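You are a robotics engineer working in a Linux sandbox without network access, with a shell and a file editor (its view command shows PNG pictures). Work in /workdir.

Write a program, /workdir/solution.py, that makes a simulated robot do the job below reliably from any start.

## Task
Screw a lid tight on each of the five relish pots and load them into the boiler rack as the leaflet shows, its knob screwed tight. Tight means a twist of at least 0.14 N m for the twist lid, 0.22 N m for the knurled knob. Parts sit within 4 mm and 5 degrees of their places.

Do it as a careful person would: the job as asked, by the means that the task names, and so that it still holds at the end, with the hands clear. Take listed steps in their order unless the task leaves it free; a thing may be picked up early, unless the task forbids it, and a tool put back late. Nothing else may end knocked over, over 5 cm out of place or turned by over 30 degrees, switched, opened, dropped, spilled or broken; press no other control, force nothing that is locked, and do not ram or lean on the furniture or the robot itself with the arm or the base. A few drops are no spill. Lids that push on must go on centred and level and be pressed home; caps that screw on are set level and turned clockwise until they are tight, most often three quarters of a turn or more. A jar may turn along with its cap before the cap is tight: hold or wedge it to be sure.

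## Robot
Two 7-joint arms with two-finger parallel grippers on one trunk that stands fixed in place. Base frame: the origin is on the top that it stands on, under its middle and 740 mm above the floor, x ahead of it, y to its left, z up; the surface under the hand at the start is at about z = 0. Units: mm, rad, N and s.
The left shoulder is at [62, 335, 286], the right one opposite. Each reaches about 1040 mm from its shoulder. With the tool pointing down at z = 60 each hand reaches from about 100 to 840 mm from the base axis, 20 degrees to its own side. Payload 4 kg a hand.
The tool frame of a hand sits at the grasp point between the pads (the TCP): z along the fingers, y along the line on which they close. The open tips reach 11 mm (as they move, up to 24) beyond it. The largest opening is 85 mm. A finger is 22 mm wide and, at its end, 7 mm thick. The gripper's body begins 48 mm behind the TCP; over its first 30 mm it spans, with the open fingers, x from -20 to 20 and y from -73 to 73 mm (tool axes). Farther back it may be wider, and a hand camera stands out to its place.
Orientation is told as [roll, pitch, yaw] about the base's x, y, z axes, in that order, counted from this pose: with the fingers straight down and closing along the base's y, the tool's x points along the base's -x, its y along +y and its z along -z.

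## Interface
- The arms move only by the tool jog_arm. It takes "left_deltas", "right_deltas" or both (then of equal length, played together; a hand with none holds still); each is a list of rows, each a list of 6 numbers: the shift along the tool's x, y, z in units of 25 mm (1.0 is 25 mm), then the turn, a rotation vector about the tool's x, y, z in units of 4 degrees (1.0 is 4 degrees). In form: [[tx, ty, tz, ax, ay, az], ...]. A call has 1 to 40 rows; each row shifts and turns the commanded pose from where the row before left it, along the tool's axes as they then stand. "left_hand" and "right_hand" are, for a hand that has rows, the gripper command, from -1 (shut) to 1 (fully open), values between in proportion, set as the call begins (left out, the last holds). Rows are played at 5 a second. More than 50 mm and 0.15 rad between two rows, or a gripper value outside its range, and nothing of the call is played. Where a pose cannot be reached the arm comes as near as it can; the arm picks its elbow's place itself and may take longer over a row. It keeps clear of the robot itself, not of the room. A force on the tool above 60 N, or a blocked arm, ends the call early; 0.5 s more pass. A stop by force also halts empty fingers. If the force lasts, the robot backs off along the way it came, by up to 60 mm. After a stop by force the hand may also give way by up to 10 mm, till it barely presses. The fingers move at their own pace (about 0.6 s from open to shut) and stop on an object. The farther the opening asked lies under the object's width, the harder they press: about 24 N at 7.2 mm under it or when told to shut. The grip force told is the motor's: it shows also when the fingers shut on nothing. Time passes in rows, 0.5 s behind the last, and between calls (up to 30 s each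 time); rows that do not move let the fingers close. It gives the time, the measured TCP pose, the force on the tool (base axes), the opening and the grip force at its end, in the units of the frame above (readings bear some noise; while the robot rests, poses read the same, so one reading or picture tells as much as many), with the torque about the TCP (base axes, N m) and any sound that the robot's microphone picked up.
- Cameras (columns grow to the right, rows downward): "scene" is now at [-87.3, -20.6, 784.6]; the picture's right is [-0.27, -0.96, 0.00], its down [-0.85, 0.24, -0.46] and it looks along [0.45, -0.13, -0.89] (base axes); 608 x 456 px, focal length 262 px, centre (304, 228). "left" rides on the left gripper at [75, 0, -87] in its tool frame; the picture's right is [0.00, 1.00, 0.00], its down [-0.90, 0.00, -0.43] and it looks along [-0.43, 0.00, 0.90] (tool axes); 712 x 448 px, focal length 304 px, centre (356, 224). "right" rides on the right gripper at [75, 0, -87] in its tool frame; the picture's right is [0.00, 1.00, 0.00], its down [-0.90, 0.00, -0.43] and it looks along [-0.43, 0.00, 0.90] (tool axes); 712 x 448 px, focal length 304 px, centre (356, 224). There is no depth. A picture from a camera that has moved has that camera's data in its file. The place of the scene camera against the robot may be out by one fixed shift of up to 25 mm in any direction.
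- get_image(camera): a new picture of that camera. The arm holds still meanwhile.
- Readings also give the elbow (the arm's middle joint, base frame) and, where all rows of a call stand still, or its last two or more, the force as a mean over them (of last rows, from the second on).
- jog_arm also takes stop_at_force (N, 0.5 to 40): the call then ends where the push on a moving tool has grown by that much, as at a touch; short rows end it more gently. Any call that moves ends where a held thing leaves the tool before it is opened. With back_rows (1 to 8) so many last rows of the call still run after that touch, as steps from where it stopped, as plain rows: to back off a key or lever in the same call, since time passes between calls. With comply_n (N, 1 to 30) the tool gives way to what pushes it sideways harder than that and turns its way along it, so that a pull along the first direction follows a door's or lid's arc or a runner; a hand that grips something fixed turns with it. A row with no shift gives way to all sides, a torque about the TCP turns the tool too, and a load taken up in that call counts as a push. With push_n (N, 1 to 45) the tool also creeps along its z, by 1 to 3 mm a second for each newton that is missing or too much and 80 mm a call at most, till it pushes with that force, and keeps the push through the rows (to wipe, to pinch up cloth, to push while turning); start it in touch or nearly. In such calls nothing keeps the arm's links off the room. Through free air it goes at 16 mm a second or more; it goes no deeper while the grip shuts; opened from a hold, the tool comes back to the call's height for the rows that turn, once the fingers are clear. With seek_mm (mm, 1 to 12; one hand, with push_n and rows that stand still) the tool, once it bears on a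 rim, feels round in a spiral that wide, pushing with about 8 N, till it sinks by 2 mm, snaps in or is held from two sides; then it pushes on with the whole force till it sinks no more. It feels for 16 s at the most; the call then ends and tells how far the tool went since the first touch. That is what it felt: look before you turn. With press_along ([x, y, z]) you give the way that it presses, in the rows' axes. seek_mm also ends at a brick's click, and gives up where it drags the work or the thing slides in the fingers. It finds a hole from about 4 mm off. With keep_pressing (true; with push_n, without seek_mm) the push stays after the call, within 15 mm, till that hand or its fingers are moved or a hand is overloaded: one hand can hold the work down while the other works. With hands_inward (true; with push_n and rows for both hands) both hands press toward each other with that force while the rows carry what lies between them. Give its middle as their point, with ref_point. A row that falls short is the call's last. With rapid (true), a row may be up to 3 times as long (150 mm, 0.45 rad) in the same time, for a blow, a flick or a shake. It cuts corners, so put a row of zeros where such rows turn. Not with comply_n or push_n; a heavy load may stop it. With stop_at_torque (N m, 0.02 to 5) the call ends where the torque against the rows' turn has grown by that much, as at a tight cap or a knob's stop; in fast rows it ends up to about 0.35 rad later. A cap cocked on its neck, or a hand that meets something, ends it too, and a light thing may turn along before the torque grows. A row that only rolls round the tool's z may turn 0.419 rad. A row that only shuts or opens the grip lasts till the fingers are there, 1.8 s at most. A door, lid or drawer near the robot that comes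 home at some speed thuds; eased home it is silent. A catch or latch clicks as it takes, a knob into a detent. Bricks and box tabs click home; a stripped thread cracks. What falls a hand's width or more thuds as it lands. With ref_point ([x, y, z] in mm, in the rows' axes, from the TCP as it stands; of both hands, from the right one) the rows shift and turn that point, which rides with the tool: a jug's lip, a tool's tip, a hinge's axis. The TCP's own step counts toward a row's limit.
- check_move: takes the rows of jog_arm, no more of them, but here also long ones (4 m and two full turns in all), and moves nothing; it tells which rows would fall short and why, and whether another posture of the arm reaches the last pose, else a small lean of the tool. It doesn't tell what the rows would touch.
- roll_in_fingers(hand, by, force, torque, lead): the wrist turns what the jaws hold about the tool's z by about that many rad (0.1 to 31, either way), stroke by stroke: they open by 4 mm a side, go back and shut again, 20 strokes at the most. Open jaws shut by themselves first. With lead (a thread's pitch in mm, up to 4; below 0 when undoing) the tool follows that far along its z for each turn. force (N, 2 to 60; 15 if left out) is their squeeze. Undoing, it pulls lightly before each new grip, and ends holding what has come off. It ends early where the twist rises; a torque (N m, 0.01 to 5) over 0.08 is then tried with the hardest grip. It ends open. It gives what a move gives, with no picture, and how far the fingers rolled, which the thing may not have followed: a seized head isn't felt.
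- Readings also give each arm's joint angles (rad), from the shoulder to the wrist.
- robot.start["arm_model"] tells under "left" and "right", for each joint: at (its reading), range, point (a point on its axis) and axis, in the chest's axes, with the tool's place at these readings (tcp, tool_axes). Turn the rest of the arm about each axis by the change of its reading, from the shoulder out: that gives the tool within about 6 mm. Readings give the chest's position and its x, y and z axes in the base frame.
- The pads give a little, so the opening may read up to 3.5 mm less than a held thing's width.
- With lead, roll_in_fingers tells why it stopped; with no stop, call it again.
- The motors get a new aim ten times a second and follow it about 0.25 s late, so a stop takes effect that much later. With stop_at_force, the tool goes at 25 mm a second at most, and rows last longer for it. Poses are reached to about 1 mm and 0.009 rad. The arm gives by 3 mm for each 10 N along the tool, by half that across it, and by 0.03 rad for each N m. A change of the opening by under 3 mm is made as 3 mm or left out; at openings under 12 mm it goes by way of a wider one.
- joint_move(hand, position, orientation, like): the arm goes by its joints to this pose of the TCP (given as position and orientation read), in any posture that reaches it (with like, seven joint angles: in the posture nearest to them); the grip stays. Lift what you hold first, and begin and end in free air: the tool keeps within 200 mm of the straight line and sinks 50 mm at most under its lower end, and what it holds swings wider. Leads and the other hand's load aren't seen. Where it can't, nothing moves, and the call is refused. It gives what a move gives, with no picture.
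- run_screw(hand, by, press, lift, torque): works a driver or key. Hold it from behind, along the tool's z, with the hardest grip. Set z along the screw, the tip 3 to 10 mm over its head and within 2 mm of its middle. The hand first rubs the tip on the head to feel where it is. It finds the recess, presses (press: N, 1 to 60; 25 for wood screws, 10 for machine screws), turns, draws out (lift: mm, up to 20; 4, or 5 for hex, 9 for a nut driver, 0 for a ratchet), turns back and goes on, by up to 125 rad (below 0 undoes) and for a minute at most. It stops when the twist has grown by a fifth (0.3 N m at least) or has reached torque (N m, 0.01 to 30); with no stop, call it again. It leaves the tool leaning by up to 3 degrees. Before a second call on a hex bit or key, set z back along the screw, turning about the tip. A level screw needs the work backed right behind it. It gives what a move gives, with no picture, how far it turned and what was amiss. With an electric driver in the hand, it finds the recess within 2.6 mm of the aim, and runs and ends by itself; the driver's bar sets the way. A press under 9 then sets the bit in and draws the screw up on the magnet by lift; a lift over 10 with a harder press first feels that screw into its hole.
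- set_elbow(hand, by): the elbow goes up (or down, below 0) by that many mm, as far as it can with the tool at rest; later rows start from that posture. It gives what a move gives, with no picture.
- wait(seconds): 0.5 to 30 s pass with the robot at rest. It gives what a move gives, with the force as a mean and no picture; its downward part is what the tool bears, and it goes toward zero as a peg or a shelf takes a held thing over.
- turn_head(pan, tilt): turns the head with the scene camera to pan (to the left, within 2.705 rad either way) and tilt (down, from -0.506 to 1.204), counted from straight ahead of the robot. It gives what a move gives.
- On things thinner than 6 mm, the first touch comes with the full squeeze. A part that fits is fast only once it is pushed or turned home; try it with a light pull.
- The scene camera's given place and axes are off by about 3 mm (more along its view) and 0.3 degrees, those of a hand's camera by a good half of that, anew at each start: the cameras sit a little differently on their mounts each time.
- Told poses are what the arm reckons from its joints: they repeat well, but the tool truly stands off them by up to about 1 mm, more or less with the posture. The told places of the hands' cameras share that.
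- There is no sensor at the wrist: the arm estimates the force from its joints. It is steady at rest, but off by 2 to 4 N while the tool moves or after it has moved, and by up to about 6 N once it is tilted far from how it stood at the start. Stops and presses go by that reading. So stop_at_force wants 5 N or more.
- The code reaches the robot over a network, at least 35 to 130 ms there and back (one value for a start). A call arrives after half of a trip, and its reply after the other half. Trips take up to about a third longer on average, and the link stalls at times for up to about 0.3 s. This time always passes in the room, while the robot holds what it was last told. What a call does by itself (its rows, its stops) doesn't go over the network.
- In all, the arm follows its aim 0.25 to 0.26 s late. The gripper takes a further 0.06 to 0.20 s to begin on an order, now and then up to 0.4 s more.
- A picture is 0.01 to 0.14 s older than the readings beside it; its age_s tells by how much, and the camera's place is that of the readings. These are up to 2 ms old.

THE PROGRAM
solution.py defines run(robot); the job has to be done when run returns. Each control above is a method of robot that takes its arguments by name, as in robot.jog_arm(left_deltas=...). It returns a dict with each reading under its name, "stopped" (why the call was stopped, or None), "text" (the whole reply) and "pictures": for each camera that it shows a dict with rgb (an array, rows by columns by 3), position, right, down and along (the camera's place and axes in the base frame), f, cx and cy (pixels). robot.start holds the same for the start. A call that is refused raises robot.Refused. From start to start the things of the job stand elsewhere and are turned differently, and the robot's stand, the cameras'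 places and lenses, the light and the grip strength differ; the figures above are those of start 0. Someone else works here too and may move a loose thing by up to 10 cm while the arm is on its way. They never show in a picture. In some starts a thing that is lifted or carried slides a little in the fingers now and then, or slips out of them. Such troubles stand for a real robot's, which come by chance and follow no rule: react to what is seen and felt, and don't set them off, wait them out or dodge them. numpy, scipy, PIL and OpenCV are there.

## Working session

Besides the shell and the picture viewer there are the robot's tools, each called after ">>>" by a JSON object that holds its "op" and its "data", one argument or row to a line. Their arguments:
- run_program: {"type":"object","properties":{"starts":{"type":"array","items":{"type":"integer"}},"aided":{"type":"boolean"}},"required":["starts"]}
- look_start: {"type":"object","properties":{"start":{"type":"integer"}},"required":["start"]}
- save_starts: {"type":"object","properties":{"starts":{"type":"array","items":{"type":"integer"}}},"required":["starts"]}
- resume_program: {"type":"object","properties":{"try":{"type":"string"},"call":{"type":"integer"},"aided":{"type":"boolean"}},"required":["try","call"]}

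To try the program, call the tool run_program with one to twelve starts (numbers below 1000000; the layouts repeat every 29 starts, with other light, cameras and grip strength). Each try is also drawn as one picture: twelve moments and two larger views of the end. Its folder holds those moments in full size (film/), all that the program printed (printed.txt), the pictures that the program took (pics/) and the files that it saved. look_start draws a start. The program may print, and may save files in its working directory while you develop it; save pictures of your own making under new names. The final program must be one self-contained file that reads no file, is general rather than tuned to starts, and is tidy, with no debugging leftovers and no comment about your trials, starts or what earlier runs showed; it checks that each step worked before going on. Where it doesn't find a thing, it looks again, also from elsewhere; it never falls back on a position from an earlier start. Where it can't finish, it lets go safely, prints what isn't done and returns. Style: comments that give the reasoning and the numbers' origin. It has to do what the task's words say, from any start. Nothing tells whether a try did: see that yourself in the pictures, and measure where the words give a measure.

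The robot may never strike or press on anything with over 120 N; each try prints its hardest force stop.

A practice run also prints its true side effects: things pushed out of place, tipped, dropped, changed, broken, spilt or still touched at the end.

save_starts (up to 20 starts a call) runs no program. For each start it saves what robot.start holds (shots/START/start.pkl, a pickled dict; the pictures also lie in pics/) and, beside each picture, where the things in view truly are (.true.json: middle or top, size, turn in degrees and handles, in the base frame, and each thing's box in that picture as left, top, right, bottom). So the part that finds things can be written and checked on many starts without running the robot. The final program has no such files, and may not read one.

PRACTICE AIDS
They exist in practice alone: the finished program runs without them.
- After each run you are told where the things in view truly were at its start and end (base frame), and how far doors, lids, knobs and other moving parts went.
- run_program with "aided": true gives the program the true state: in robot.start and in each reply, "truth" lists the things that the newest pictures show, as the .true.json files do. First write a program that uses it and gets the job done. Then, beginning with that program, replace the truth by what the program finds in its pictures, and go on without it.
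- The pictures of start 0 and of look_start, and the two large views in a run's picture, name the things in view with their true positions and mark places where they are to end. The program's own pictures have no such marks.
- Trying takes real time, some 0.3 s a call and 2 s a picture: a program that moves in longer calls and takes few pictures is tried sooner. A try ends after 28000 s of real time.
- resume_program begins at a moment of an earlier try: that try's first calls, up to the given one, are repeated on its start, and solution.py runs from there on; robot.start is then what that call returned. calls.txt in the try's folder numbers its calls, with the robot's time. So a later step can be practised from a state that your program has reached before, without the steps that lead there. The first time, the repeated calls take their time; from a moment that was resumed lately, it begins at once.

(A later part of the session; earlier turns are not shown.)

```bash
cd /workdir && sed -n 1,450p src/4_job.py
```

```text
# ---------------------------------------------------------------------------- the job

LEANS = np.radians([0, -10, 12, -20, 24, -30, 34, 42, 50, 58, 65])   # tried in turn until a thing is in reach
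RACK_LEAN = radians(25)   # with more lean the camera sees little of the rack, so a stopover is better
LOOK_BACK = 130.0   # from so far behind a grasp the hand camera shows the largest part whole
CLEAR = 185.0       # a hand at this height carries any load over the rack's stud
SPARE = 16.0        # the fingers come down so much wider than the thing; in the rack there is room for half
MISREAD = 3.5       # the pads give, so the opening may read so far from a held thing's width
LIFT = 15.0         # a thing leaves and nears the table straight up and down for so far
LID_STROKE = radians(60)     # the last 24 degrees of the thread, and what the pads give
KNOB_STROKE = radians(225)   # five of the knob's eight flats, so that each grip meets two


@dataclass
class Grasp:
    arm: Arm
    pose: Pose
    merit: float


class Job:
    def __init__(self, robot):
        self.link = Link(robot)
        self.arms = [Arm(self.link, "left"), Arm(self.link, "right")]
        self.room = Room(self.arms)
        self.eyes = Eyes(self.link, self.room)
        self.parking = {}
        self.rack = self.divider = None
        self.surveyed = self.troubled = False
        self.lost = None              # the kind of a part that may lie any way up
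        self.working = self.arms[0]   # the arm that was last sent somewhere
        self.tried = Counter()        # how often each grasp was chosen: a repeat counts against it

    def placed(self, kind):
        return self.room.known(kind, self.room.loaded)

    def to_do(self):
        """The steps that are still due, in the leaflet's order; what the rack and the hand hold decides."""
        load, closed, knob = self.working.load, self.placed(CLOSED_POT), self.placed(KNOB)
        slack = load and load.thing.kind is CLOSED_POT and not load.thing.done
        steps = [(self.troubled, "clearing up", self.recover),
                 (not self.surveyed, "finding the parts", self.begin),
                 (self.lost, "retrieving a part", self.retrieve),
                 (not self.divider, "setting the divider", self.set_divider),
                 (not (self.divider and self.divider.done), "turning the divider", self.turn_divider),
                 (slack and not load.lean and any(self.meetings(self.working)), "tightening a lid", self.tighten_lid),
                 (load, "seating a pot", self.seat_pot),
                 (len(self.placed(POT) + closed) < POT.count, "fetching the pots", self.fetch_pot),
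                 (not all(pot.done for pot in closed), "lifting a pot to tighten its lid", self.lift_out),
                 (len(closed) < POT.count, "setting the lids", self.set_lid),
                 (not self.placed(DISC), "setting the disc", self.set_disc),
                 (not knob, "setting the knob", self.set_knob),
                 (not (knob and knob[0].done), "tightening the knob", self.tighten_knob)]
        return [(name, step) for due, name, step in steps if due]

    # ------------------------------------------------------------------ moving about

    def travel(self, arm, goal):
        """Park the other arm, then take a clear way to the goal."""
        self.park(self.other(arm))
        self.working = arm
        self.untangle(arm)
        self.take_way(arm, goal)
        if self.untangle(arm):
            self.take_way(arm, goal)

    def untangle(self, arm):
        """Close to its base an arm may turn over, which leaves its joints near their stops. True if it had."""
        if arm.load or not arm.turned_over:
            return False
        try:
            self.take_way(arm, self.aloft(arm, -10))
        except Trouble:
            arm.go(arm.pose.level(Leaflet.HEIGHT + 80))
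        arm.unwind(self.aloft(arm, -10))
        return True

    def take_way(self, arm, goal):
        shunned = []
        while len(shunned) < 6 and (way := self.room.way(arm, goal, shunned)):
            poses = arm.sweep(way, 28.0 if arm.load else 40.0)[1:]
            if arm.can_follow(poses):
                # Beside the wall the elbow is checked every few rows.
                rows, stray = (6, 35) if self.room.from_wall(arm.shoulder) < 200 else (len(poses), 90)
                for first in range(0, len(poses), rows):
                    arm.follow(poses[first:first + rows])
                    arm.lift_elbow(stray)
                if np.linalg.norm(arm.at - goal.at) > 4:
                    arm.go(goal)
                return
            shunned.append(way)
        raise Trouble(f"no clear way for the {arm.name} arm")

    def other(self, arm):
        return self.arms[arm is self.arms[0]]

    def park(self, arm):
        if np.linalg.norm(arm.at - self.parking[arm].at) > 10:
            self.untangle(arm)
            self.take_way(arm, self.parking[arm])

    @staticmethod
    def aloft(arm, outward, distance=380.0, lean=0.0):
        """A pose high over the leaflet, so many degrees to the arm's own side."""
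        azimuth = arm.side * radians(outward)
        return Pose(arm.shoulder + distance * heading(azimuth), azimuth, lean).level(400)

    # ------------------------------------------------------------------ finding things

    def look(self, arm):
        """Take a picture with this hand, and check the hold on its load."""
        picture = self.eyes.from_hand(arm)
        if not arm.load:
            return picture
        kind = arm.load.thing.kind
        if abs(arm.width - kind.width) > MISREAD or not self.eyes.measure_load(picture, arm):
            raise Trouble(f"the {kind.name} has slipped in the fingers")
        # The divider hides little: the rack shows through its rings.
        return picture if kind is DIVIDER else picture.without([hull(arm.carried())])

    def look_at_rack(self, arm):
        picture, expected = self.look(arm), self.rack.foot
        if not self.eyes.measure_rack(picture, self.rack):
            raise Trouble("the rack does not show")
        if apart(self.rack.foot, expected) > 12:
            raise Trouble("the rack has been moved")
        return picture

    def begin(self):
        """Find the table, the leaflet and the parts, and true up the hand cameras on the rack."""
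        for arm in self.arms:
            # Straight up first; turned inwards, the hand is then clear of a wall on either side.
            arm.go(arm.pose.level(400))
        for arm in sorted(self.arms, key=lambda arm: arm.side * arm.at[1], reverse=True):
            arm.unwind(self.aloft(arm, -10))
        from_head, from_hands = [self.eyes.from_head(pan) for pan in HEAD_PANS], []
        for arm in self.arms:
            from_hands.append(self.look(arm))
            arm.go(self.aloft(arm, -10, 560, radians(35)))
            from_hands.append(self.look(arm))
            arm.go(self.aloft(arm, -10))
        self.eyes.map_room(from_head, from_hands)
        for arm in self.arms:
            for outward, distance in ((25, 380), (10, 380), (0, 380), (-10, 400), (-20, 430)):
                self.parking[arm] = self.aloft(arm, outward, distance)
                if self.room.wall_gap(arm, [arm.spheres(self.parking[arm], WIDE_OPEN)]) > 15:
                    break
            self.room.rest(arm, self.parking[arm], WIDE_OPEN)
        self.search({kind: kind.count for kind in KINDS})
        if not self.room.known(RACK):
            raise Trouble("no rack in sight")
        self.rack = self.room.known(RACK)[0]
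        for arm in self.arms:
            self.true_up(arm)
        self.surveyed = True

    def views(self):
        """Pictures of the table from one place after another."""
        if self.surveyed:
            yield from map(self.eyes.from_head, HEAD_PANS)
        for (distance, lean), outward, arm in product(((420, 0), (600, 25), (280, 0), (760, 45)),
                                                      (-40, 30, -10, -75), self.arms):
            pose = self.aloft(arm, outward, distance, radians(lean)).level(330)
            if self.room.gap(arm, [pose], WIDE_OPEN) > 10 and self.room.way(arm, pose):
                self.travel(arm, pose)
                yield self.look(arm)

    def search(self, wanted):
        """Look round until so many loose parts of each kind are known."""
        views = self.views()
        while any(len(self.room.known(kind)) < count for kind, count in wanted.items()):
            picture = next(views, None)
            if not picture:
                self.eyes.refuted = []
                return
            self.eyes.update(picture)

    def true_up(self, arm):
        """Look at the rack from two opposite sides: the camera's own error changes sign between them."""
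        pictures = []
        for _ in range(6):
            pose = Pose(self.rack.foot + UP * 175, arm.azimuth(self.rack.foot) + radians(80 if pictures else -80))
            if self.room.gap(arm, [pose], WIDE_OPEN) < 10:
                return
            self.travel(arm, pose)
            picture = self.look(arm)
            self.eyes.update(picture)
            if not self.eyes.measure_rack(picture, self.rack) or apart(self.rack.foot, pose.at) > 12:
                pictures = []
            elif pictures:
                return self.eyes.calibrate(arm, [*pictures, picture], self.rack)
            else:
                pictures = [picture]
        raise Trouble("could not measure the rack")

    # ------------------------------------------------------------------ picking up and putting down

    def room_at(self, arm, thing, pose):
        """The least gap as the open fingers come up to the thing along their own line."""
        return self.room.gap(arm, pose.approach(), thing.kind.width + SPARE, ignore=[thing])

    def grasp(self, arm, thing, foot, lean):
        """The best grasp with this lean on the thing at that place, or None."""
        grasps = []
        for twist in range(-105, 106, 15):
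            pose = holding(thing.kind, foot, arm.azimuth(foot) + radians(twist), lean)
            if arm.joints(pose):
                gap = min(self.room_at(arm, thing, pose),
                          self.room.gap(arm, [pose.back(LOOK_BACK)], WIDE_OPEN, ignore=[thing]) - 4)
                # Room beyond 14 mm is no gain; twist, lean and a long reach all cost accuracy.
                cost = abs(twist) * (0.04 + 0.1 * abs(lean)) + 15 * abs(lean) + 0.01 * apart(foot, arm.shoulder)
                if gap > 2:
                    grasps.append(Grasp(arm, pose, min(gap, 14) - cost - 20 * arm.winds(pose)))
        for grasp in sorted(grasps, key=lambda grasp: -grasp.merit):
            load, lifted = Load(thing, grasp.pose.axes.T @ (foot - grasp.pose.at), lean, 0.0), grasp.pose.raised(LIFT)
            if arm.joints(lifted) and any(True for _ in self.room.exits(arm, lifted, thing.kind.width, load)):
                return grasp
        return None

    def plan(self, thing, serves):
        """The thing, a grasp for it, and a stopover if that hand cannot take it straight in; or None.

        serves(arm, lean) tells whether a hand that holds it so can put it into the rack.
        """
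        def key(grasp):
            return thing, grasp.arm, grasp.pose.lean

        def direct(grasp):
            return bool(abs(grasp.pose.lean) < RACK_LEAN and serves(grasp.arm, grasp.pose.lean))

        def worth(grasp):
            return grasp.merit + 40 * direct(grasp) + 2 * (grasp.arm is self.working) - 5 * self.tried[key(grasp)]

        grasps = []
        for arm in self.arms:
            found = (self.grasp(arm, thing, thing.foot, lean) for lean in LEANS)
            grasps += islice(filter(None, found), 3)
        takers = [arm for arm in self.arms if serves(arm, 0.0)]
        for grasp in sorted(grasps, key=worth, reverse=True):
            if not self.room.way(grasp.arm, grasp.pose.back(LOOK_BACK)):
                continue
            stopover = None if direct(grasp) else self.resting_place(thing, grasp.arm, grasp.pose.lean, takers)
            if stopover or serves(grasp.arm, grasp.pose.lean):
                self.tried[key(grasp)] += 1
                return thing, grasp, stopover
        return None

    def resting_place(self, thing, arm, lean, takers):
        """A free place and yaw where this hand can set the thing down and one of the takers take it."""
        def cost(entry):
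            place, space = entry
            cramp = arm.cramp(Pose(place, arm.azimuth(place), max(lean, 0.0)))
            return apart(place, thing.foot) + apart(place, self.rack.foot) - 4 * min(space, 60) + 3 * cramp

        def well_in_reach(taker, place):
            return 300 < apart(place, taker.shoulder) < 650

        for place, _ in sorted(self.room.free_places(thing), key=cost):
            if any(well_in_reach(taker, place) for taker in takers):
                giving = self.grasp(arm, thing, place, lean)
                if giving and any(self.grasp(taker, thing, place, 0.0) for taker in takers):
                    return place, giving.pose.yaw
        return None

    def fetch(self, kind, serves):
        """Get a thing of that kind into a hand that can put it into the rack; returns that hand."""
        near = self.rack.foot
        for _ in range(8):
            self.search({kind: 1})
            things = sorted(self.room.known(kind), key=lambda thing: apart(thing.foot, near))
            plan = next(filter(None, (self.plan(thing, serves) for thing in things)), None)
            if not plan:
                break
            thing, grasp, stopover = plan
            if not self.pick(grasp, thing):
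                near = thing.foot
            elif stopover:
                self.put_down(grasp.arm, *stopover)
                near = stopover[0]
            else:
                return grasp.arm
        # They may be likenesses seen from afar, or lie another way up: the next try looks anew.
        self.refute(things)
        self.lost = kind if kind in SHAPES else None
        raise Trouble(f"no {kind.name} {'can be brought to the rack' if things else 'is in sight'}")

    def refute(self, things):
        self.room.loose = [thing for thing in self.room.loose if thing not in things]
        self.eyes.refuted += things

    def pick(self, grasp, thing):
        """Look, grasp and lift. False if the thing was not where it was thought to be."""
        arm, kind, expected = grasp.arm, thing.kind, thing.foot
        arm.opening = WIDE_OPEN
        self.travel(arm, grasp.pose.back(LOOK_BACK))
        picture = self.look(arm)
        self.eyes.update(picture)
        if apart(thing.foot, expected) > 20:
            return False
        if thing not in self.room.loose or not self.eyes.measure(picture, thing):
            self.refute([thing])
            return False
        pose = holding(kind, thing.foot, grasp.pose.yaw, grasp.pose.lean)
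        if self.room_at(arm, thing, pose) < 1:
            return False
        # One more look with the tips just over it, since someone may have moved it meanwhile.
        arm.opening = kind.width + SPARE
        short = min((kind.height - kind.tips + 14) / cos(pose.lean), 60)
        arm.go(pose.back(LOOK_BACK - 30), pose.back(short), within=0.8)
        if not (self.eyes.confirm(self.look(arm), thing) and self.take_hold(arm, thing, pose)):
            arm.opening = kind.width + SPARE
            arm.follow([arm.pose] * 2)
            arm.go(pose.back(90))
            return False
        self.room.loose.remove(thing)
        arm.go(pose.raised(LIFT), step=6)
        return True

    @staticmethod
    def take_hold(arm, thing, pose):
        """Feel the way to the grasp and shut the fingers; False if they meet something or miss the thing."""
        # The force estimate jumps now and then, so a touch counts only if it comes again.
        if arm.feel(pose, 3.5) and arm.feel(pose):
            return False
        arm.grip(0)
        if abs(arm.width - thing.kind.width) > MISREAD:
            return False
        # The pads have drawn it to the middle between them.
        arm.load = Load(thing, arm.axes.T @ (thing.foot - arm.at) * [1, 0, 1], pose.lean, thing.angle - pose.yaw)
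        return True

    def put_down(self, arm, place, yaw):
        """Set the load on the table. A part that may not be upright stays lost until it is examined."""
        low = arm.pose_for(place + UP * (LIFT + 5), yaw)
        # After a mishap the load may hang lower than is thought, by as much as a pot under a lid.
        high = low.raised(POT.height)
        self.travel(arm, high if self.troubled and self.room.gap(arm, [high], arm.width) > 5 else low)
        if not self.lost:
            self.eyes.measure_load(self.eyes.from_hand(arm), arm)
        for _ in range(3):
            if not arm.feel(arm.pose_for(place - UP * 4, yaw)) or arm.load_foot()[2] < 3:
                break
        thing = self.let_go(arm, SPARE)
        thing.foot[2], thing.blur = 0.0, 3.0
        if not self.lost:
            self.room.loose.append(thing)
        arm.go(arm.pose.back(90))

    def put_aside(self, arm):
        place = self.resting_place(arm.load.thing, arm, arm.load.lean, self.arms)
        if not place:
            raise Trouble(f"no free place for the {arm.load.thing.kind.name}")
        self.put_down(arm, *place)

    @staticmethod
    def let_go(arm, spare):
        thing, arm.load = arm.carried(), None
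        arm.grip(thing.kind.width + spare)
        return thing

    # ------------------------------------------------------------------ putting things into the rack

    def reaches(self, arm, kind, foot, yaws, lean=0.0):
        """Whether the hand has room to hold a thing at this seat, and over it, in all these yaws."""
        poses = [holding(kind, foot, yaw, lean) for yaw in yaws]
        poses += [pose.level(205) for pose in poses]
        # The fingers' way between the loaded parts is fixed by the choice of yaws.
        ignore = self.room.loaded + ([] if kind is POT else [self.rack])
        return self.room.gap(arm, poses, kind.width + SPARE / 2, ignore=ignore) > 3

    def on_post(self, z):
        return self.rack.foot + UP * z

    def spoke(self, foot):
        return atan2(foot[1] - self.rack.foot[1], foot[0] - self.rack.foot[0])

    def across_spoke(self, arm, foot, lean=0.0):
        """A yaw in which the hand can hold a pot in the ring at this place, or None.

        Only fingers that close across the ring's spoke fit between the post and the other pots.
        """
        return next((yaw for yaw in arm.yaws(foot, self.spoke(foot), pi) if self.reaches(arm, POT, foot, [yaw], lean)),
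                    None)

    @staticmethod
    def rarest(mine, others):
        """Of the seats that this arm can serve, those that the other one cannot go first."""
        if not mine:
            raise Trouble("no seat is in reach")
        return min(mine.items(), key=lambda item: item[0] in others)

    def bring(self, arm, seat, yaw, height, back=None):
        """Carry the load over its seat, and measure the rack and the hold there; returns the picture.

        A hand that leans forwards stays back, or its load would hide the seat.
        """
        back = max(0.0, 130 * tan(arm.load.lean)) if back is None else back
        over = arm.pose_for(seat, yaw).level(height)
        poses = [over.moved(-share * back * heading(yaw)) for share in (1, 0.7, 0.4, 0)]
        clear = (pose for pose in poses if self.room.gap(arm, [pose], arm.width, arm.load) > 5)
        self.travel(arm, next(clear, over))
        return self.look_at_rack(arm)

    @staticmethod
    def insert(arm, seat, yaw, entry):
        """Lower the load to its seat. entry is the height of its foot where it could first catch."""
        seated, drop = arm.pose_for(seat, yaw), entry - seat[2]
        arm.go(seated.level(arm.at[2]), seated.raised(drop + 7), within=0.6)
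        for attempt in range(4):
            if attempt:
                arm.press(8, seek_mm=2 + attempt)
            arm.feel(arm.pose.raised(seat[2] - 3 - arm.load_foot()[2]))
            # The foot's height is known to a mm or two; the more often the seek finds it held, the more is allowed.
            if arm.load_foot()[2] - seat[2] < max(min(drop / 2, 6), 1.2 * attempt):
                return
        if arm.load.thing.kind is LID:
            arm.spin(radians(-30), radians(8))   # its thread may have caught all the same
        if arm.load.thing.kind is not KNOB:      # for the knob a pull will tell
            raise Trouble(f"the {arm.load.thing.kind.name} does not go down to its seat")

    def leave(self, arm, seat, spare):
        """Let go of the seated load, draw back and see that it stays; returns it."""
        thing = replace(self.let_go(arm, spare), foot=seat)
        self.room.loaded.append(thing)
        arm.go(arm.pose.level(CLEAR))
        picture = self.look_at_rack(arm)
        if not self.eyes.confirm(picture, thing):
            self.room.loaded.remove(thing)
            raise Trouble(f"the {thing.kind.name} does not show in its place")
        return thing

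    def set_divider(self):
        def serves(arm, lean):
            yaws = arm.azimuth(self.rack.foot) + np.array([-FIFTH, 0, FIFTH]) / 2
            return self.reaches(arm, DIVIDER, self.on_post(PLATE_TOP), yaws, lean)

        arm = self.fetch(DIVIDER, serves)
        picture = self.bring(arm, self.on_post(PLATE_TOP), arm.azimuth(self.rack.foot), CLEAR + 5)
        self.eyes.measure_holes(picture, self.rack)
        yaw = arm.yaws(self.rack.foot, self.rack.angle + RING_TO_HOLES - arm.load.angle, FIFTH)[0]
        # Its hub is 10 mm over its feet, so it meets the stud when they are that far below the tip.
        self.insert(arm, self.on_post(PLATE_TOP), yaw, entry=STUD_TOP - 10)
        self.divider = self.leave(arm, self.on_post(PLATE_TOP), SPARE)

    def turn_divider(self):
        """The round hub may have turned in the fingers: check the rings' angle, and put it right."""
        arm = self.working
        for attempt in range(4):
            self.eyes.measure_holes(self.look_at_rack(arm), self.rack)
            miss = wrap(self.rack.angle + RING_TO_HOLES - self.divider.angle, FIFTH)
```

```bash
cd /workdir && sed -n 451,887p src/4_job.py
```

```text
            # 4 mm are allowed, of which the pots' play takes 1.5; a degree is one more.
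            if abs(miss) < radians(1 + attempt / 3):
                self.divider.done = True
                return
            pose = holding(DIVIDER, self.divider.foot, arm.pose.yaw, arm.pose.lean)
            arm.opening = DIVIDER.width + SPARE
            arm.go(pose.level(arm.at[2]), pose.raised(STUD_TOP - DIVIDER.tips), within=0.8)
            if not self.take_hold(arm, self.divider, pose):
                raise Trouble("the fingers have missed the hub")
            arm.load = None
            arm.go(holding(DIVIDER, self.divider.foot + UP, pose.yaw + miss, pose.lean))
            self.divider.angle += miss
            arm.grip(DIVIDER.width + SPARE)
            arm.go(arm.pose.level(CLEAR))
        raise Trouble("the divider's rings do not stand as the leaflet shows")

    def empty_rings(self, arm, lean):
        """The empty rings that the hand can serve, each with a yaw."""
        yaws = {ring: self.across_spoke(arm, self.divider.ring(ring), lean) for ring in range(POT.count)
                if not self.pot_in(ring)}
        return {ring: yaw for ring, yaw in yaws.items() if yaw is not None}

    def pot_in(self, ring):
        pots = self.placed(POT) + self.placed(CLOSED_POT)
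        return next((pot for pot in pots if apart(pot.foot, self.divider.ring(ring)) < POT.radius), None)

    def fetch_pot(self):
        self.fetch(CLOSED_POT if CLOSED_POT in self.eyes.sought else POT, self.empty_rings)

    def seat_pot(self):
        arm = self.working
        ring, yaw = self.rarest(self.empty_rings(arm, arm.load.lean), self.empty_rings(self.other(arm), 0.0))
        self.bring(arm, self.divider.ring(ring), yaw, CLEAR - 28 + arm.load.thing.kind.tips)
        seat = self.divider.ring(ring)
        self.insert(arm, seat, yaw + wrap(self.spoke(seat) - yaw, pi), entry=RING_TOP)
        self.leave(arm, seat, SPARE / 2)

    # ------------------------------------------------------------------ the lids

    def strokes(self, arm):
        """The open pots that the hand can serve, each with the first and last yaw of a stroke.

        The thread is half a turn long: the stroke takes nearly all of that if there is room.
        It ends with the fingers along or across the spoke, where they can open between the lids.
        """
        found = {}
        for pot, stroke in product(self.placed(POT), np.radians([170, 125, 80])):
            foot = pot.foot + UP * (LID_HOME - PLATE_TOP)
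            for middle in arm.yaws(foot, self.spoke(foot) + stroke / 2, pi / 2, radians(135) - stroke / 2):
                yaws = np.linspace(middle + stroke / 2, middle - stroke / 2, 8)
                if pot not in found and self.reaches(arm, LID, foot, yaws):
                    found[pot] = yaws[0], yaws[-1]
        return found

    def set_lid(self):
        self.eyes.sought = KINDS   # all the pots are in the rack
        arm = self.fetch(LID, lambda arm, lean: not lean and self.strokes(arm))
        pot, (first, last) = self.rarest(self.strokes(arm), self.strokes(self.other(arm)))
        # The pot has 1.5 mm of play in its ring, so the lid is aimed at the pot itself.
        if not self.eyes.measure(self.bring(arm, pot.foot, first, CLEAR + 20), pot, reach=4):
            raise Trouble("the open pot does not show in its ring")
        self.insert(arm, pot.foot + UP * (LID_STARTS - PLATE_TOP), first, entry=PLATE_TOP + POT.height)
        arm.press(6)
        arm.load, pot.kind = None, CLOSED_POT
        arm.spin(first - last, radians(8), push_n=6)
        arm.ease()
        arm.grip(LID.width + SPARE / 2)
        arm.go(arm.pose.level(CLEAR))

    def meetings(self, arm):
        """Where this hand can hold out a closed pot: the pot's foot, its first pose, and the other hand's.

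        The other hand points straight away from its shoulder, which keeps its wrist untwisted.
        """
        helper = self.other(arm)
        for distance, inward in product((665, 710, 755), (62, 70, 54, 46, 38, 30)):
            yaw = -helper.side * radians(inward)
            foot = (helper.shoulder + distance * heading(yaw)) * [1, 1, 0] + UP * 160
            stroke = [holding(CLOSED_POT, foot, yaw + side * LID_STROKE / 2, 0.0) for side in (1, -1)]
            if (all(abs(pose.yaw - arm.azimuth(foot)) < radians(130) for pose in stroke)
                    and self.room.gap(arm, stroke, WIDE_OPEN) > 10):
                yield foot, stroke[0], Pose(foot + UP * 22, yaw, radians(85)).back(6)

    def lift_out(self):
        """In its ring a pot spins at about 0.1 N m, and no second hand has room there: lift it by its lid."""
        pot = next(pot for pot in self.placed(CLOSED_POT) if not pot.done)
        for arm in (self.working, self.other(self.working)):
            yaw = self.across_spoke(arm, pot.foot)
            if yaw is not None and any(self.meetings(arm)):
                break
        else:
            raise Trouble("no hand can take the closed pot")
        arm.opening = CLOSED_POT.width + SPARE / 2
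        self.travel(arm, holding(CLOSED_POT, pot.foot, yaw, 0.0).level(CLEAR + 5))
        if not self.eyes.measure(self.look_at_rack(arm), pot, reach=4):
            raise Trouble("the lid does not show on its pot")
        pose = holding(CLOSED_POT, pot.foot, yaw, 0.0)
        arm.go(pose.level(arm.at[2]), pose.raised(24), within=0.8)
        if not self.take_hold(arm, pot, pose):
            raise Trouble("the fingers have missed the lid")
        self.room.loaded.remove(pot)
        arm.go(pose.raised(40), step=8)
        arm.go(pose.level(CLEAR + 30))

    def tighten_lid(self):
        """Hold the pot with the other hand, and twist the lid until that hand feels that it is tight."""
        arm, helper = self.working, self.other(self.working)
        foot, first, hold = next(self.meetings(arm))
        self.travel(arm, first)
        self.look(arm)
        arm.go(arm.pose_for(foot, first.yaw), within=0.8)
        self.room.rest(arm, arm.pose, CLOSED_POT.width, arm.load)
        helper.opening = WIDE_OPEN
        try:
            self.take_way(helper, hold.back(85))
            try:
                helper.go(hold, step=12, within=1.0)
                self.twist_lid(arm, helper)
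            finally:
                helper.grip(WIDE_OPEN)
                helper.go(helper.pose.back(85))
            self.park(helper)
        except Trouble:
            self.park(helper)
            raise
        finally:
            self.room.rest(arm, self.parking[arm], WIDE_OPEN)

    @staticmethod
    def twist_lid(arm, helper):
        """Hold the pot and turn the lid in small steps until it is tight.

        0.14 N m are asked for, but the mean of the two arms' readings may be off by 0.3, so only
        0.6 leave no doubt. A weak grip slips before that, at 0.35 N m or more. That shows in the
        opening, which grows by most of a mm as the pads climb over one of the lid's ridges.
        """
        start, slack = arm.pose, arm.twist - helper.twist
        helper.grip(0)
        if helper.width < POT.width / 2:
            # The lid has come up alone. It is set down from the fingertips' height.
            arm.load = Load(Thing(LID, arm.at), np.array([0, 0, tip_reach(LID.width) + 3]), 0.0, 0.0)
            raise Trouble("the lid's thread has not taken")
        if abs(helper.width - POT.width) > MISREAD:
            raise Trouble("the second hand has no hold on the pot")
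        felt = 0.0
        for _ in range(4):
            narrowest = arm.width
            for _ in range(20):
                # At the thread's end the twist grows by up to 0.2 N m a degree, so 3 degrees are a safe step.
                if arm.spin(LID_STROKE / 20, radians(4)) or arm.width < narrowest - 1.5:
                    break
                felt, narrowest = max(felt, (arm.twist - helper.twist - slack) / 2), min(narrowest, arm.width)
                if felt > (0.3 if arm.width > narrowest + 0.5 else 0.6):
                    arm.load.thing.done = True
                    return
            arm.grip(CLOSED_POT.width + SPARE / 2)
            arm.go(start)
            arm.grip(0)
        raise Trouble("the lid does not get tight")

    # ------------------------------------------------------------------ the disc and the knob

    def set_disc(self):
        def serves(arm, lean):
            return self.reaches(arm, DISC, self.on_post(POST_TOP), [arm.azimuth(self.rack.foot)], lean)

        arm = self.fetch(DISC, serves)
        yaw = arm.azimuth(self.rack.foot)
        # The disc leaves the camera a band of 15 degrees; from this far back the band crosses the stud.
        self.bring(arm, self.rack.foot, yaw, 260, back=95 + 200 * tan(arm.load.lean))
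        self.insert(arm, self.on_post(POST_TOP), yaw, entry=STUD_TOP)
        self.leave(arm, self.on_post(POST_TOP), SPARE)

    def set_knob(self):
        def serves(arm, lean):
            yaws = arm.azimuth(self.rack.foot) + np.linspace(-KNOB_STROKE, KNOB_STROKE, 7) / 2
            return not lean and self.reaches(arm, KNOB, self.on_post(KNOB_HOME), yaws)

        arm = self.fetch(KNOB, serves)
        yaw = arm.azimuth(self.rack.foot) + KNOB_STROKE / 2
        self.bring(arm, self.rack.foot, yaw, CLEAR + 10)
        self.insert(arm, self.on_post(KNOB_STARTS), yaw, entry=STUD_TOP)
        arm.press(5)
        arm.spin(KNOB_STROKE, radians(8), push_n=5)
        arm.ease()
        self.pull_at_knob(arm)
        if arm.load:
            raise Trouble("the knob's thread has not taken")

    def pull_at_knob(self, arm):
        """If its thread has taken, the rack's 21 N hold the hand back, time and again: then let go of it."""
        lifted, knob = arm.pose.raised(10), arm.carried()
        if arm.feel(lifted) and arm.feel(lifted):
            self.let_go(arm, 12)
            self.room.loaded.append(replace(knob, foot=knob.foot * [1, 1, 0] + UP * (KNOB_STARTS - KNOB_PITCH / 2)))

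    def tighten_knob(self):
        """Stroke by stroke until the twist rises. Past that point it grows by 0.05 N m a degree.

        The torque's reading jumps while the arm moves, so a stop alone proves nothing. The knob is
        tight when a stroke gets nowhere and the reading drops by well over the 0.22 N m that are
        asked for as the resting hand lets go.
        """
        arm, knob = self.working, self.placed(KNOB)[0]
        for _ in range(18):
            flats = (arm.azimuth(knob.foot) + KNOB_STROKE / 2 + 0.1 - arm.pose.yaw) // (pi / 4)
            start = holding(KNOB, knob.foot, arm.pose.yaw + flats * pi / 4, 0.0)
            if flats:
                arm.spin(arm.pose.yaw - start.yaw, radians(20))
            arm.lift_elbow(90)
            arm.go(start.level(arm.at[2]), start)
            arm.grip(0)
            if abs(arm.width - KNOB.width) > MISREAD:
                raise Trouble("the fingers have missed the knob")
            stroke = start.yaw - arm.azimuth(knob.foot) + KNOB_STROKE / 2
            if arm.spin(stroke, radians(10), stop_at_torque=0.3):
                arm.spin(radians(5), radians(1.5))
            held, turned = arm.twist, start.yaw - arm.pose.yaw
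            arm.grip(KNOB.width + 12)
            if turned < radians(45) and held - arm.twist > 0.35:
                knob.done = True
                return arm.go(arm.pose.level(CLEAR + 15))
            knob.foot[2] = max(knob.foot[2] - KNOB_PITCH * turned / (2 * pi), KNOB_HOME)
        raise Trouble("the knob does not get tight")

    # ------------------------------------------------------------------ when a step fails

    def recover(self):
        """Raise the hand, set down what it holds, and see anew what is where."""
        arm = self.working
        if arm.load and arm.load.thing.kind is KNOB and apart(arm.load_foot(), self.rack.foot) < 10:
            self.pull_at_knob(arm)
        kind = arm.load.thing.kind if arm.load else None
        if kind is CLOSED_POT:
            self.eyes.sought = (RACK, DISC, DIVIDER, POT, CLOSED_POT, LID, KNOB)
        if kind and arm.width < kind.width - 8:
            arm.load = None
        # A lid or the knob may have turned over even in the fingers.
        if kind in (LID, KNOB) or (kind in POTS and not arm.load):
            self.lost = self.lost or kind
        if not arm.load and not arm.opening:
            arm.grip(arm.width + SPARE / 2)
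        if arm.at[2] < CLEAR - 5:
            arm.go(arm.pose.level(CLEAR))
        if arm.load:
            # Only a closed pot that is still held well goes on as it is.
            if (kind is not CLOSED_POT or self.lost or arm.load.lean
                    or not self.eyes.measure_load(self.eyes.from_hand(arm), arm)):
                self.put_aside(arm)
        elif self.surveyed and not self.lost and not self.placed(KNOB):
            arm.grip(WIDE_OPEN)
            self.eyes.update(self.look(arm))
        if self.divider and self.divider.done and not self.placed(DISC) and not arm.load:
            self.take_stock()
        self.troubled = False

    def take_stock(self):
        """See what is in the rack: a pot may have stayed behind without its lid, or a lid fallen onto a pot."""
        arm = min(self.arms, key=lambda arm: abs(apart(arm.shoulder, self.rack.foot) - 450))
        self.travel(arm, Pose(self.rack.foot, arm.azimuth(self.rack.foot)).level(CLEAR + 15))
        picture = self.look_at_rack(arm)
        if self.lost in POTS:
            return   # one that has jammed in its ring could pass for seated from this one side
        for ring, kind in product(range(POT.count), POTS):
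            known, seen = self.pot_in(ring), Thing(kind, self.divider.ring(ring))
            if (not known or known.kind is not kind) and self.eyes.measure(picture, seen, reach=4):
                self.room.loaded = [thing for thing in self.room.loaded if thing is not known] + [seen]
        disc = Thing(DISC, self.on_post(POST_TOP))
        if self.eyes.confirm(picture, disc):
            self.room.loaded.append(disc)

    def retrieve(self):
        """Find the part that is lost, and turn it until it stands upright on the table."""
        kind = self.lost
        alike = POTS if kind in POTS else (LID, CLOSED_POT) if kind is LID else (KNOB,)
        for _ in range(6):
            if sum(thing.kind in alike for thing in self.room.loose + self.room.loaded) >= kind.count:
                break
            fallen = self.find_fallen(kind)
            if not fallen:
                self.lost = None
                raise Trouble(f"the {kind.name} is nowhere to be seen")
            seats = [self.divider.ring(ring) for ring in range(POT.count) if kind in POTS and not self.pot_in(ring)]
            seat = next((seat for seat in seats if apart(seat, fallen.middle) < 5), None)
            if seat is not None and fallen.middle[2] < RING_TOP + 12 and fallen.axis[2] > 0:
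                self.room.loaded.append(Thing(kind, seat))   # it has fallen into a ring
                break
            if fallen.bottom < 8 and abs(fallen.axis[2]) > cos(radians(20)):
                thing = Thing(kind, fallen.middle * [1, 1, 0], blur=3.0)
                if self.feels_upright(thing) if kind is LID else fallen.axis[2] > 0:
                    self.room.loose.append(thing)
                    break
                fallen = Fallen(kind, thing.foot + UP * SHAPES[kind][-1][-1], Rotation.from_euler("x", pi))
            elif kind is LID and fallen.axis[2] < 0:
                # Its silhouette does not tell its sides apart, so it is laid flat by the shorter turn.
                fallen.turn *= Rotation.from_euler("x", pi)
            self.turn_up(fallen)
        else:
            raise Trouble(f"the {kind.name} does not come to stand upright")
        self.lost = None

    def find_fallen(self, kind):
        """Examine each patch of the part's colour, beginning with those near the hand that last held it."""
        last, examined = self.working.at, []
        self.working.grip(WIDE_OPEN)
        for picture in chain([self.look(self.working)], self.views()):
            for place in sorted(self.eyes.patches(picture, kind), key=lambda place: apart(place, last)):
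                if all(apart(place, other) > 25 for other in examined):
                    examined.append(place)
                    pictures = self.look_round(place)
                    if len(pictures) > 1 and (fallen := self.eyes.fit_fallen(pictures, kind, place)):
                        return fallen
        return None

    def look_round(self, place):
        """Three close pictures of this place, from sides as far apart as the arms can get."""
        def merit(stand):
            arm, pose = stand
            distances = [np.linalg.norm(pose.at + pose.axes @ CAMERA - picture.position) for picture in pictures]
            return min(distances, default=0) + 100 * (arm is self.working) - 2 * arm.cramp(pose) - 100 * pose.lean

        # So far ahead of the place and beside it, the camera still has it in view and clear of the fingers.
        stands, pictures, offsets = [], [], (70, -50, 30 + 110j, 30 - 110j, -50 + 100j, -50 - 100j)
        for arm, offset, lean in product(self.arms, offsets, np.radians([0, 25, 45])):
            aim = place + abs(offset) * heading(arm.azimuth(place) + np.angle(offset))
            pose = Pose(aim, arm.azimuth(aim), lean).back(140)
            if self.room.gap(arm, [pose], WIDE_OPEN) > 10:
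                stands.append((arm, pose))
        while stands and len(pictures) < 3:
            (arm, pose), *stands = sorted(stands, key=merit, reverse=True)
            arm.opening = WIDE_OPEN
            if self.room.way(arm, pose):
                self.travel(arm, pose)
                pictures.append(self.look(arm))
        return pictures

    def feels_upright(self, lid):
        """A lid's two sides look much alike, but shut fingers go 9 mm further down into its hollow."""
        def tips_at(z):
            return Pose(lid.foot + UP * (z + PAD_HALF_WIDTH * abs(sin(lean))), yaw, lean).back(tip_reach(0))

        plan = self.plan(lid, lambda arm, lean: True)
        if not plan:
            raise Trouble("no hand gets to the fallen lid")
        arm, yaw, lean = plan[1].arm, plan[1].pose.yaw, plan[1].pose.lean
        self.travel(arm, plan[1].pose.back(LOOK_BACK))
        arm.grip(0)
        arm.go(tips_at(25), within=0.8)
        if arm.feel(tips_at(4)):
            arm.feel(tips_at(4))
        upright = arm.at[2] > tips_at(7.5).at[2]
        arm.go(tips_at(25), plan[1].pose.back(LOOK_BACK))
        return upright

    def turns(self, fallen):
        """Grasps across the part's level diameter, best first: kind, arm, pose and the lean to set it down with.

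        Low over the table the hand can lean from -40 to 65 degrees, and from -50 to 80 with the part
        under it. So one turn leaves an upturned lid some 65 degrees short, from where it falls upright.
        """
        grasps, axis = [], fallen.axis
        for (kind, along), arm, twist, lean, depth in product(
                HOLDS[fallen.kind], self.arms, np.radians(range(-120, 121, 5)), np.radians(range(-40, 66, 15)), (10, 5, 0)):
            middle = fallen.middle + along * axis
            yaw = arm.azimuth(middle) + twist
            if abs(axis @ heading(yaw + pi / 2)) < 0.1:
                upright = wrap(lean + atan2(axis @ heading(yaw), axis[2]) - radians(15)) + radians(15)
                last = float(np.clip(upright, radians(-50), radians(80)))
                lowest = middle[2] - depth * cos(lean) - PAD_HALF_WIDTH * abs(sin(lean))
                pose = Pose(middle, yaw, lean).back(tip_reach(kind.width) - depth).raised(max(0, 3 - lowest))
                cost = (8 * abs(upright - last) + 5 * abs(axis @ pose.axes[:, 1]) + lean ** 2 + last ** 2 / 2
                        + abs(twist) / 3 - depth / 5 + along / 15 + arm.cramp(pose) / 100 + self.tried[kind, arm, lean])
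                grasps.append((cost, kind, arm, pose, last))
        for _, kind, arm, pose, last in sorted(grasps, key=lambda grasp: grasp[0]):
            if self.room.gap(arm, pose.approach(), kind.width + 12) > 1 and not arm.winds(pose):
                yield kind, arm, pose, last

    def pinches(self, fallen):
        """The same for a part that lies on its side with no room there: by its ends it is brought into the open."""
        if abs(fallen.axis[2]) > sin(radians(45 if fallen.kind is LID else 20)):
            return
        kind = fallen.kind.on_its_side()
        # Of a lid between the pots only the top can be had, and that perhaps only beside the stud.
        for share, aside, arm in product((0, 0.5, 0.63, 0.75), (0, 10, -10, 18, -18), self.arms):
            for yaw in arm.yaws(fallen.middle, atan2(*fallen.axis[1::-1]) + pi / 2, pi):
                upwards = np.cross(fallen.axis, heading(yaw))
                tips = fallen.middle + aside * heading(yaw) + share * kind.tips * upwards * np.sign(upwards[2])
                pose = Pose(tips, yaw).back(tip_reach(kind.width))
                # The stud is 3 mm thinner than the post whose radius it is given.
                if self.room.gap(arm, pose.approach(), kind.width + 12) > -1.5:
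                    yield kind, arm, pose, 0.0

    def turn_up(self, fallen):
        """Pick the part up, and set it down at a free place as nearly upright as the hand can turn it."""
        for kind, arm, pose, lean in chain(islice(self.turns(fallen), 40), islice(self.pinches(fallen), 10)):
            thing = Thing(kind, fallen.middle)
            if self.room.way(arm, pose.back(90)) and (rest := self.resting_place(thing, arm, lean, self.arms)):
                break
        else:
            raise Trouble(f"no hand can take the fallen {fallen.kind.name}")
        self.tried[kind, arm, pose.lean] += 1
        arm.opening = kind.width + 12
        self.travel(arm, pose.back(90))
        arm.go(pose.back(50), within=0.8)
        if not self.take_hold(arm, thing, pose):
            raise Trouble(f"the fingers have missed the fallen {kind.name}")
        # Its foot is taken to lie under its middle, as low as the part will reach when it is turned.
        axes = Pose(pose.at, pose.yaw, lean).axes
        turned = Fallen(fallen.kind, 0 * UP, Rotation.from_matrix(axes @ pose.axes.T) * fallen.turn)
        arm.load.offset, arm.load.lean = arm.load.offset + axes.T @ UP * turned.bottom, lean
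        arm.go(pose.raised(40), step=8)
        self.put_down(arm, *rest)

    def finish(self):
        """Leave both hands empty and clear of the work."""
        try:
            if self.working.load:
                self.put_aside(self.working)
            for arm in self.parking:
                self.park(arm)
        except Trouble as trouble:
            print(f"drawing back: {trouble}")


def run(robot):
    job, failures = Job(robot), Counter()
    # A step that has failed eight times will not get better; clearing up still comes first.
    while (steps := job.to_do()) and failures[steps[0][0]] < 8:
        name, step = steps[0]
        try:
            step()
        except Trouble as trouble:
            print(f"{name}: {trouble}")
            failures[name] += 1
            job.troubled = True
    job.finish()
    print("Not done: " + ", ".join(name for name, _ in steps) if steps else "The rack is loaded.")
```

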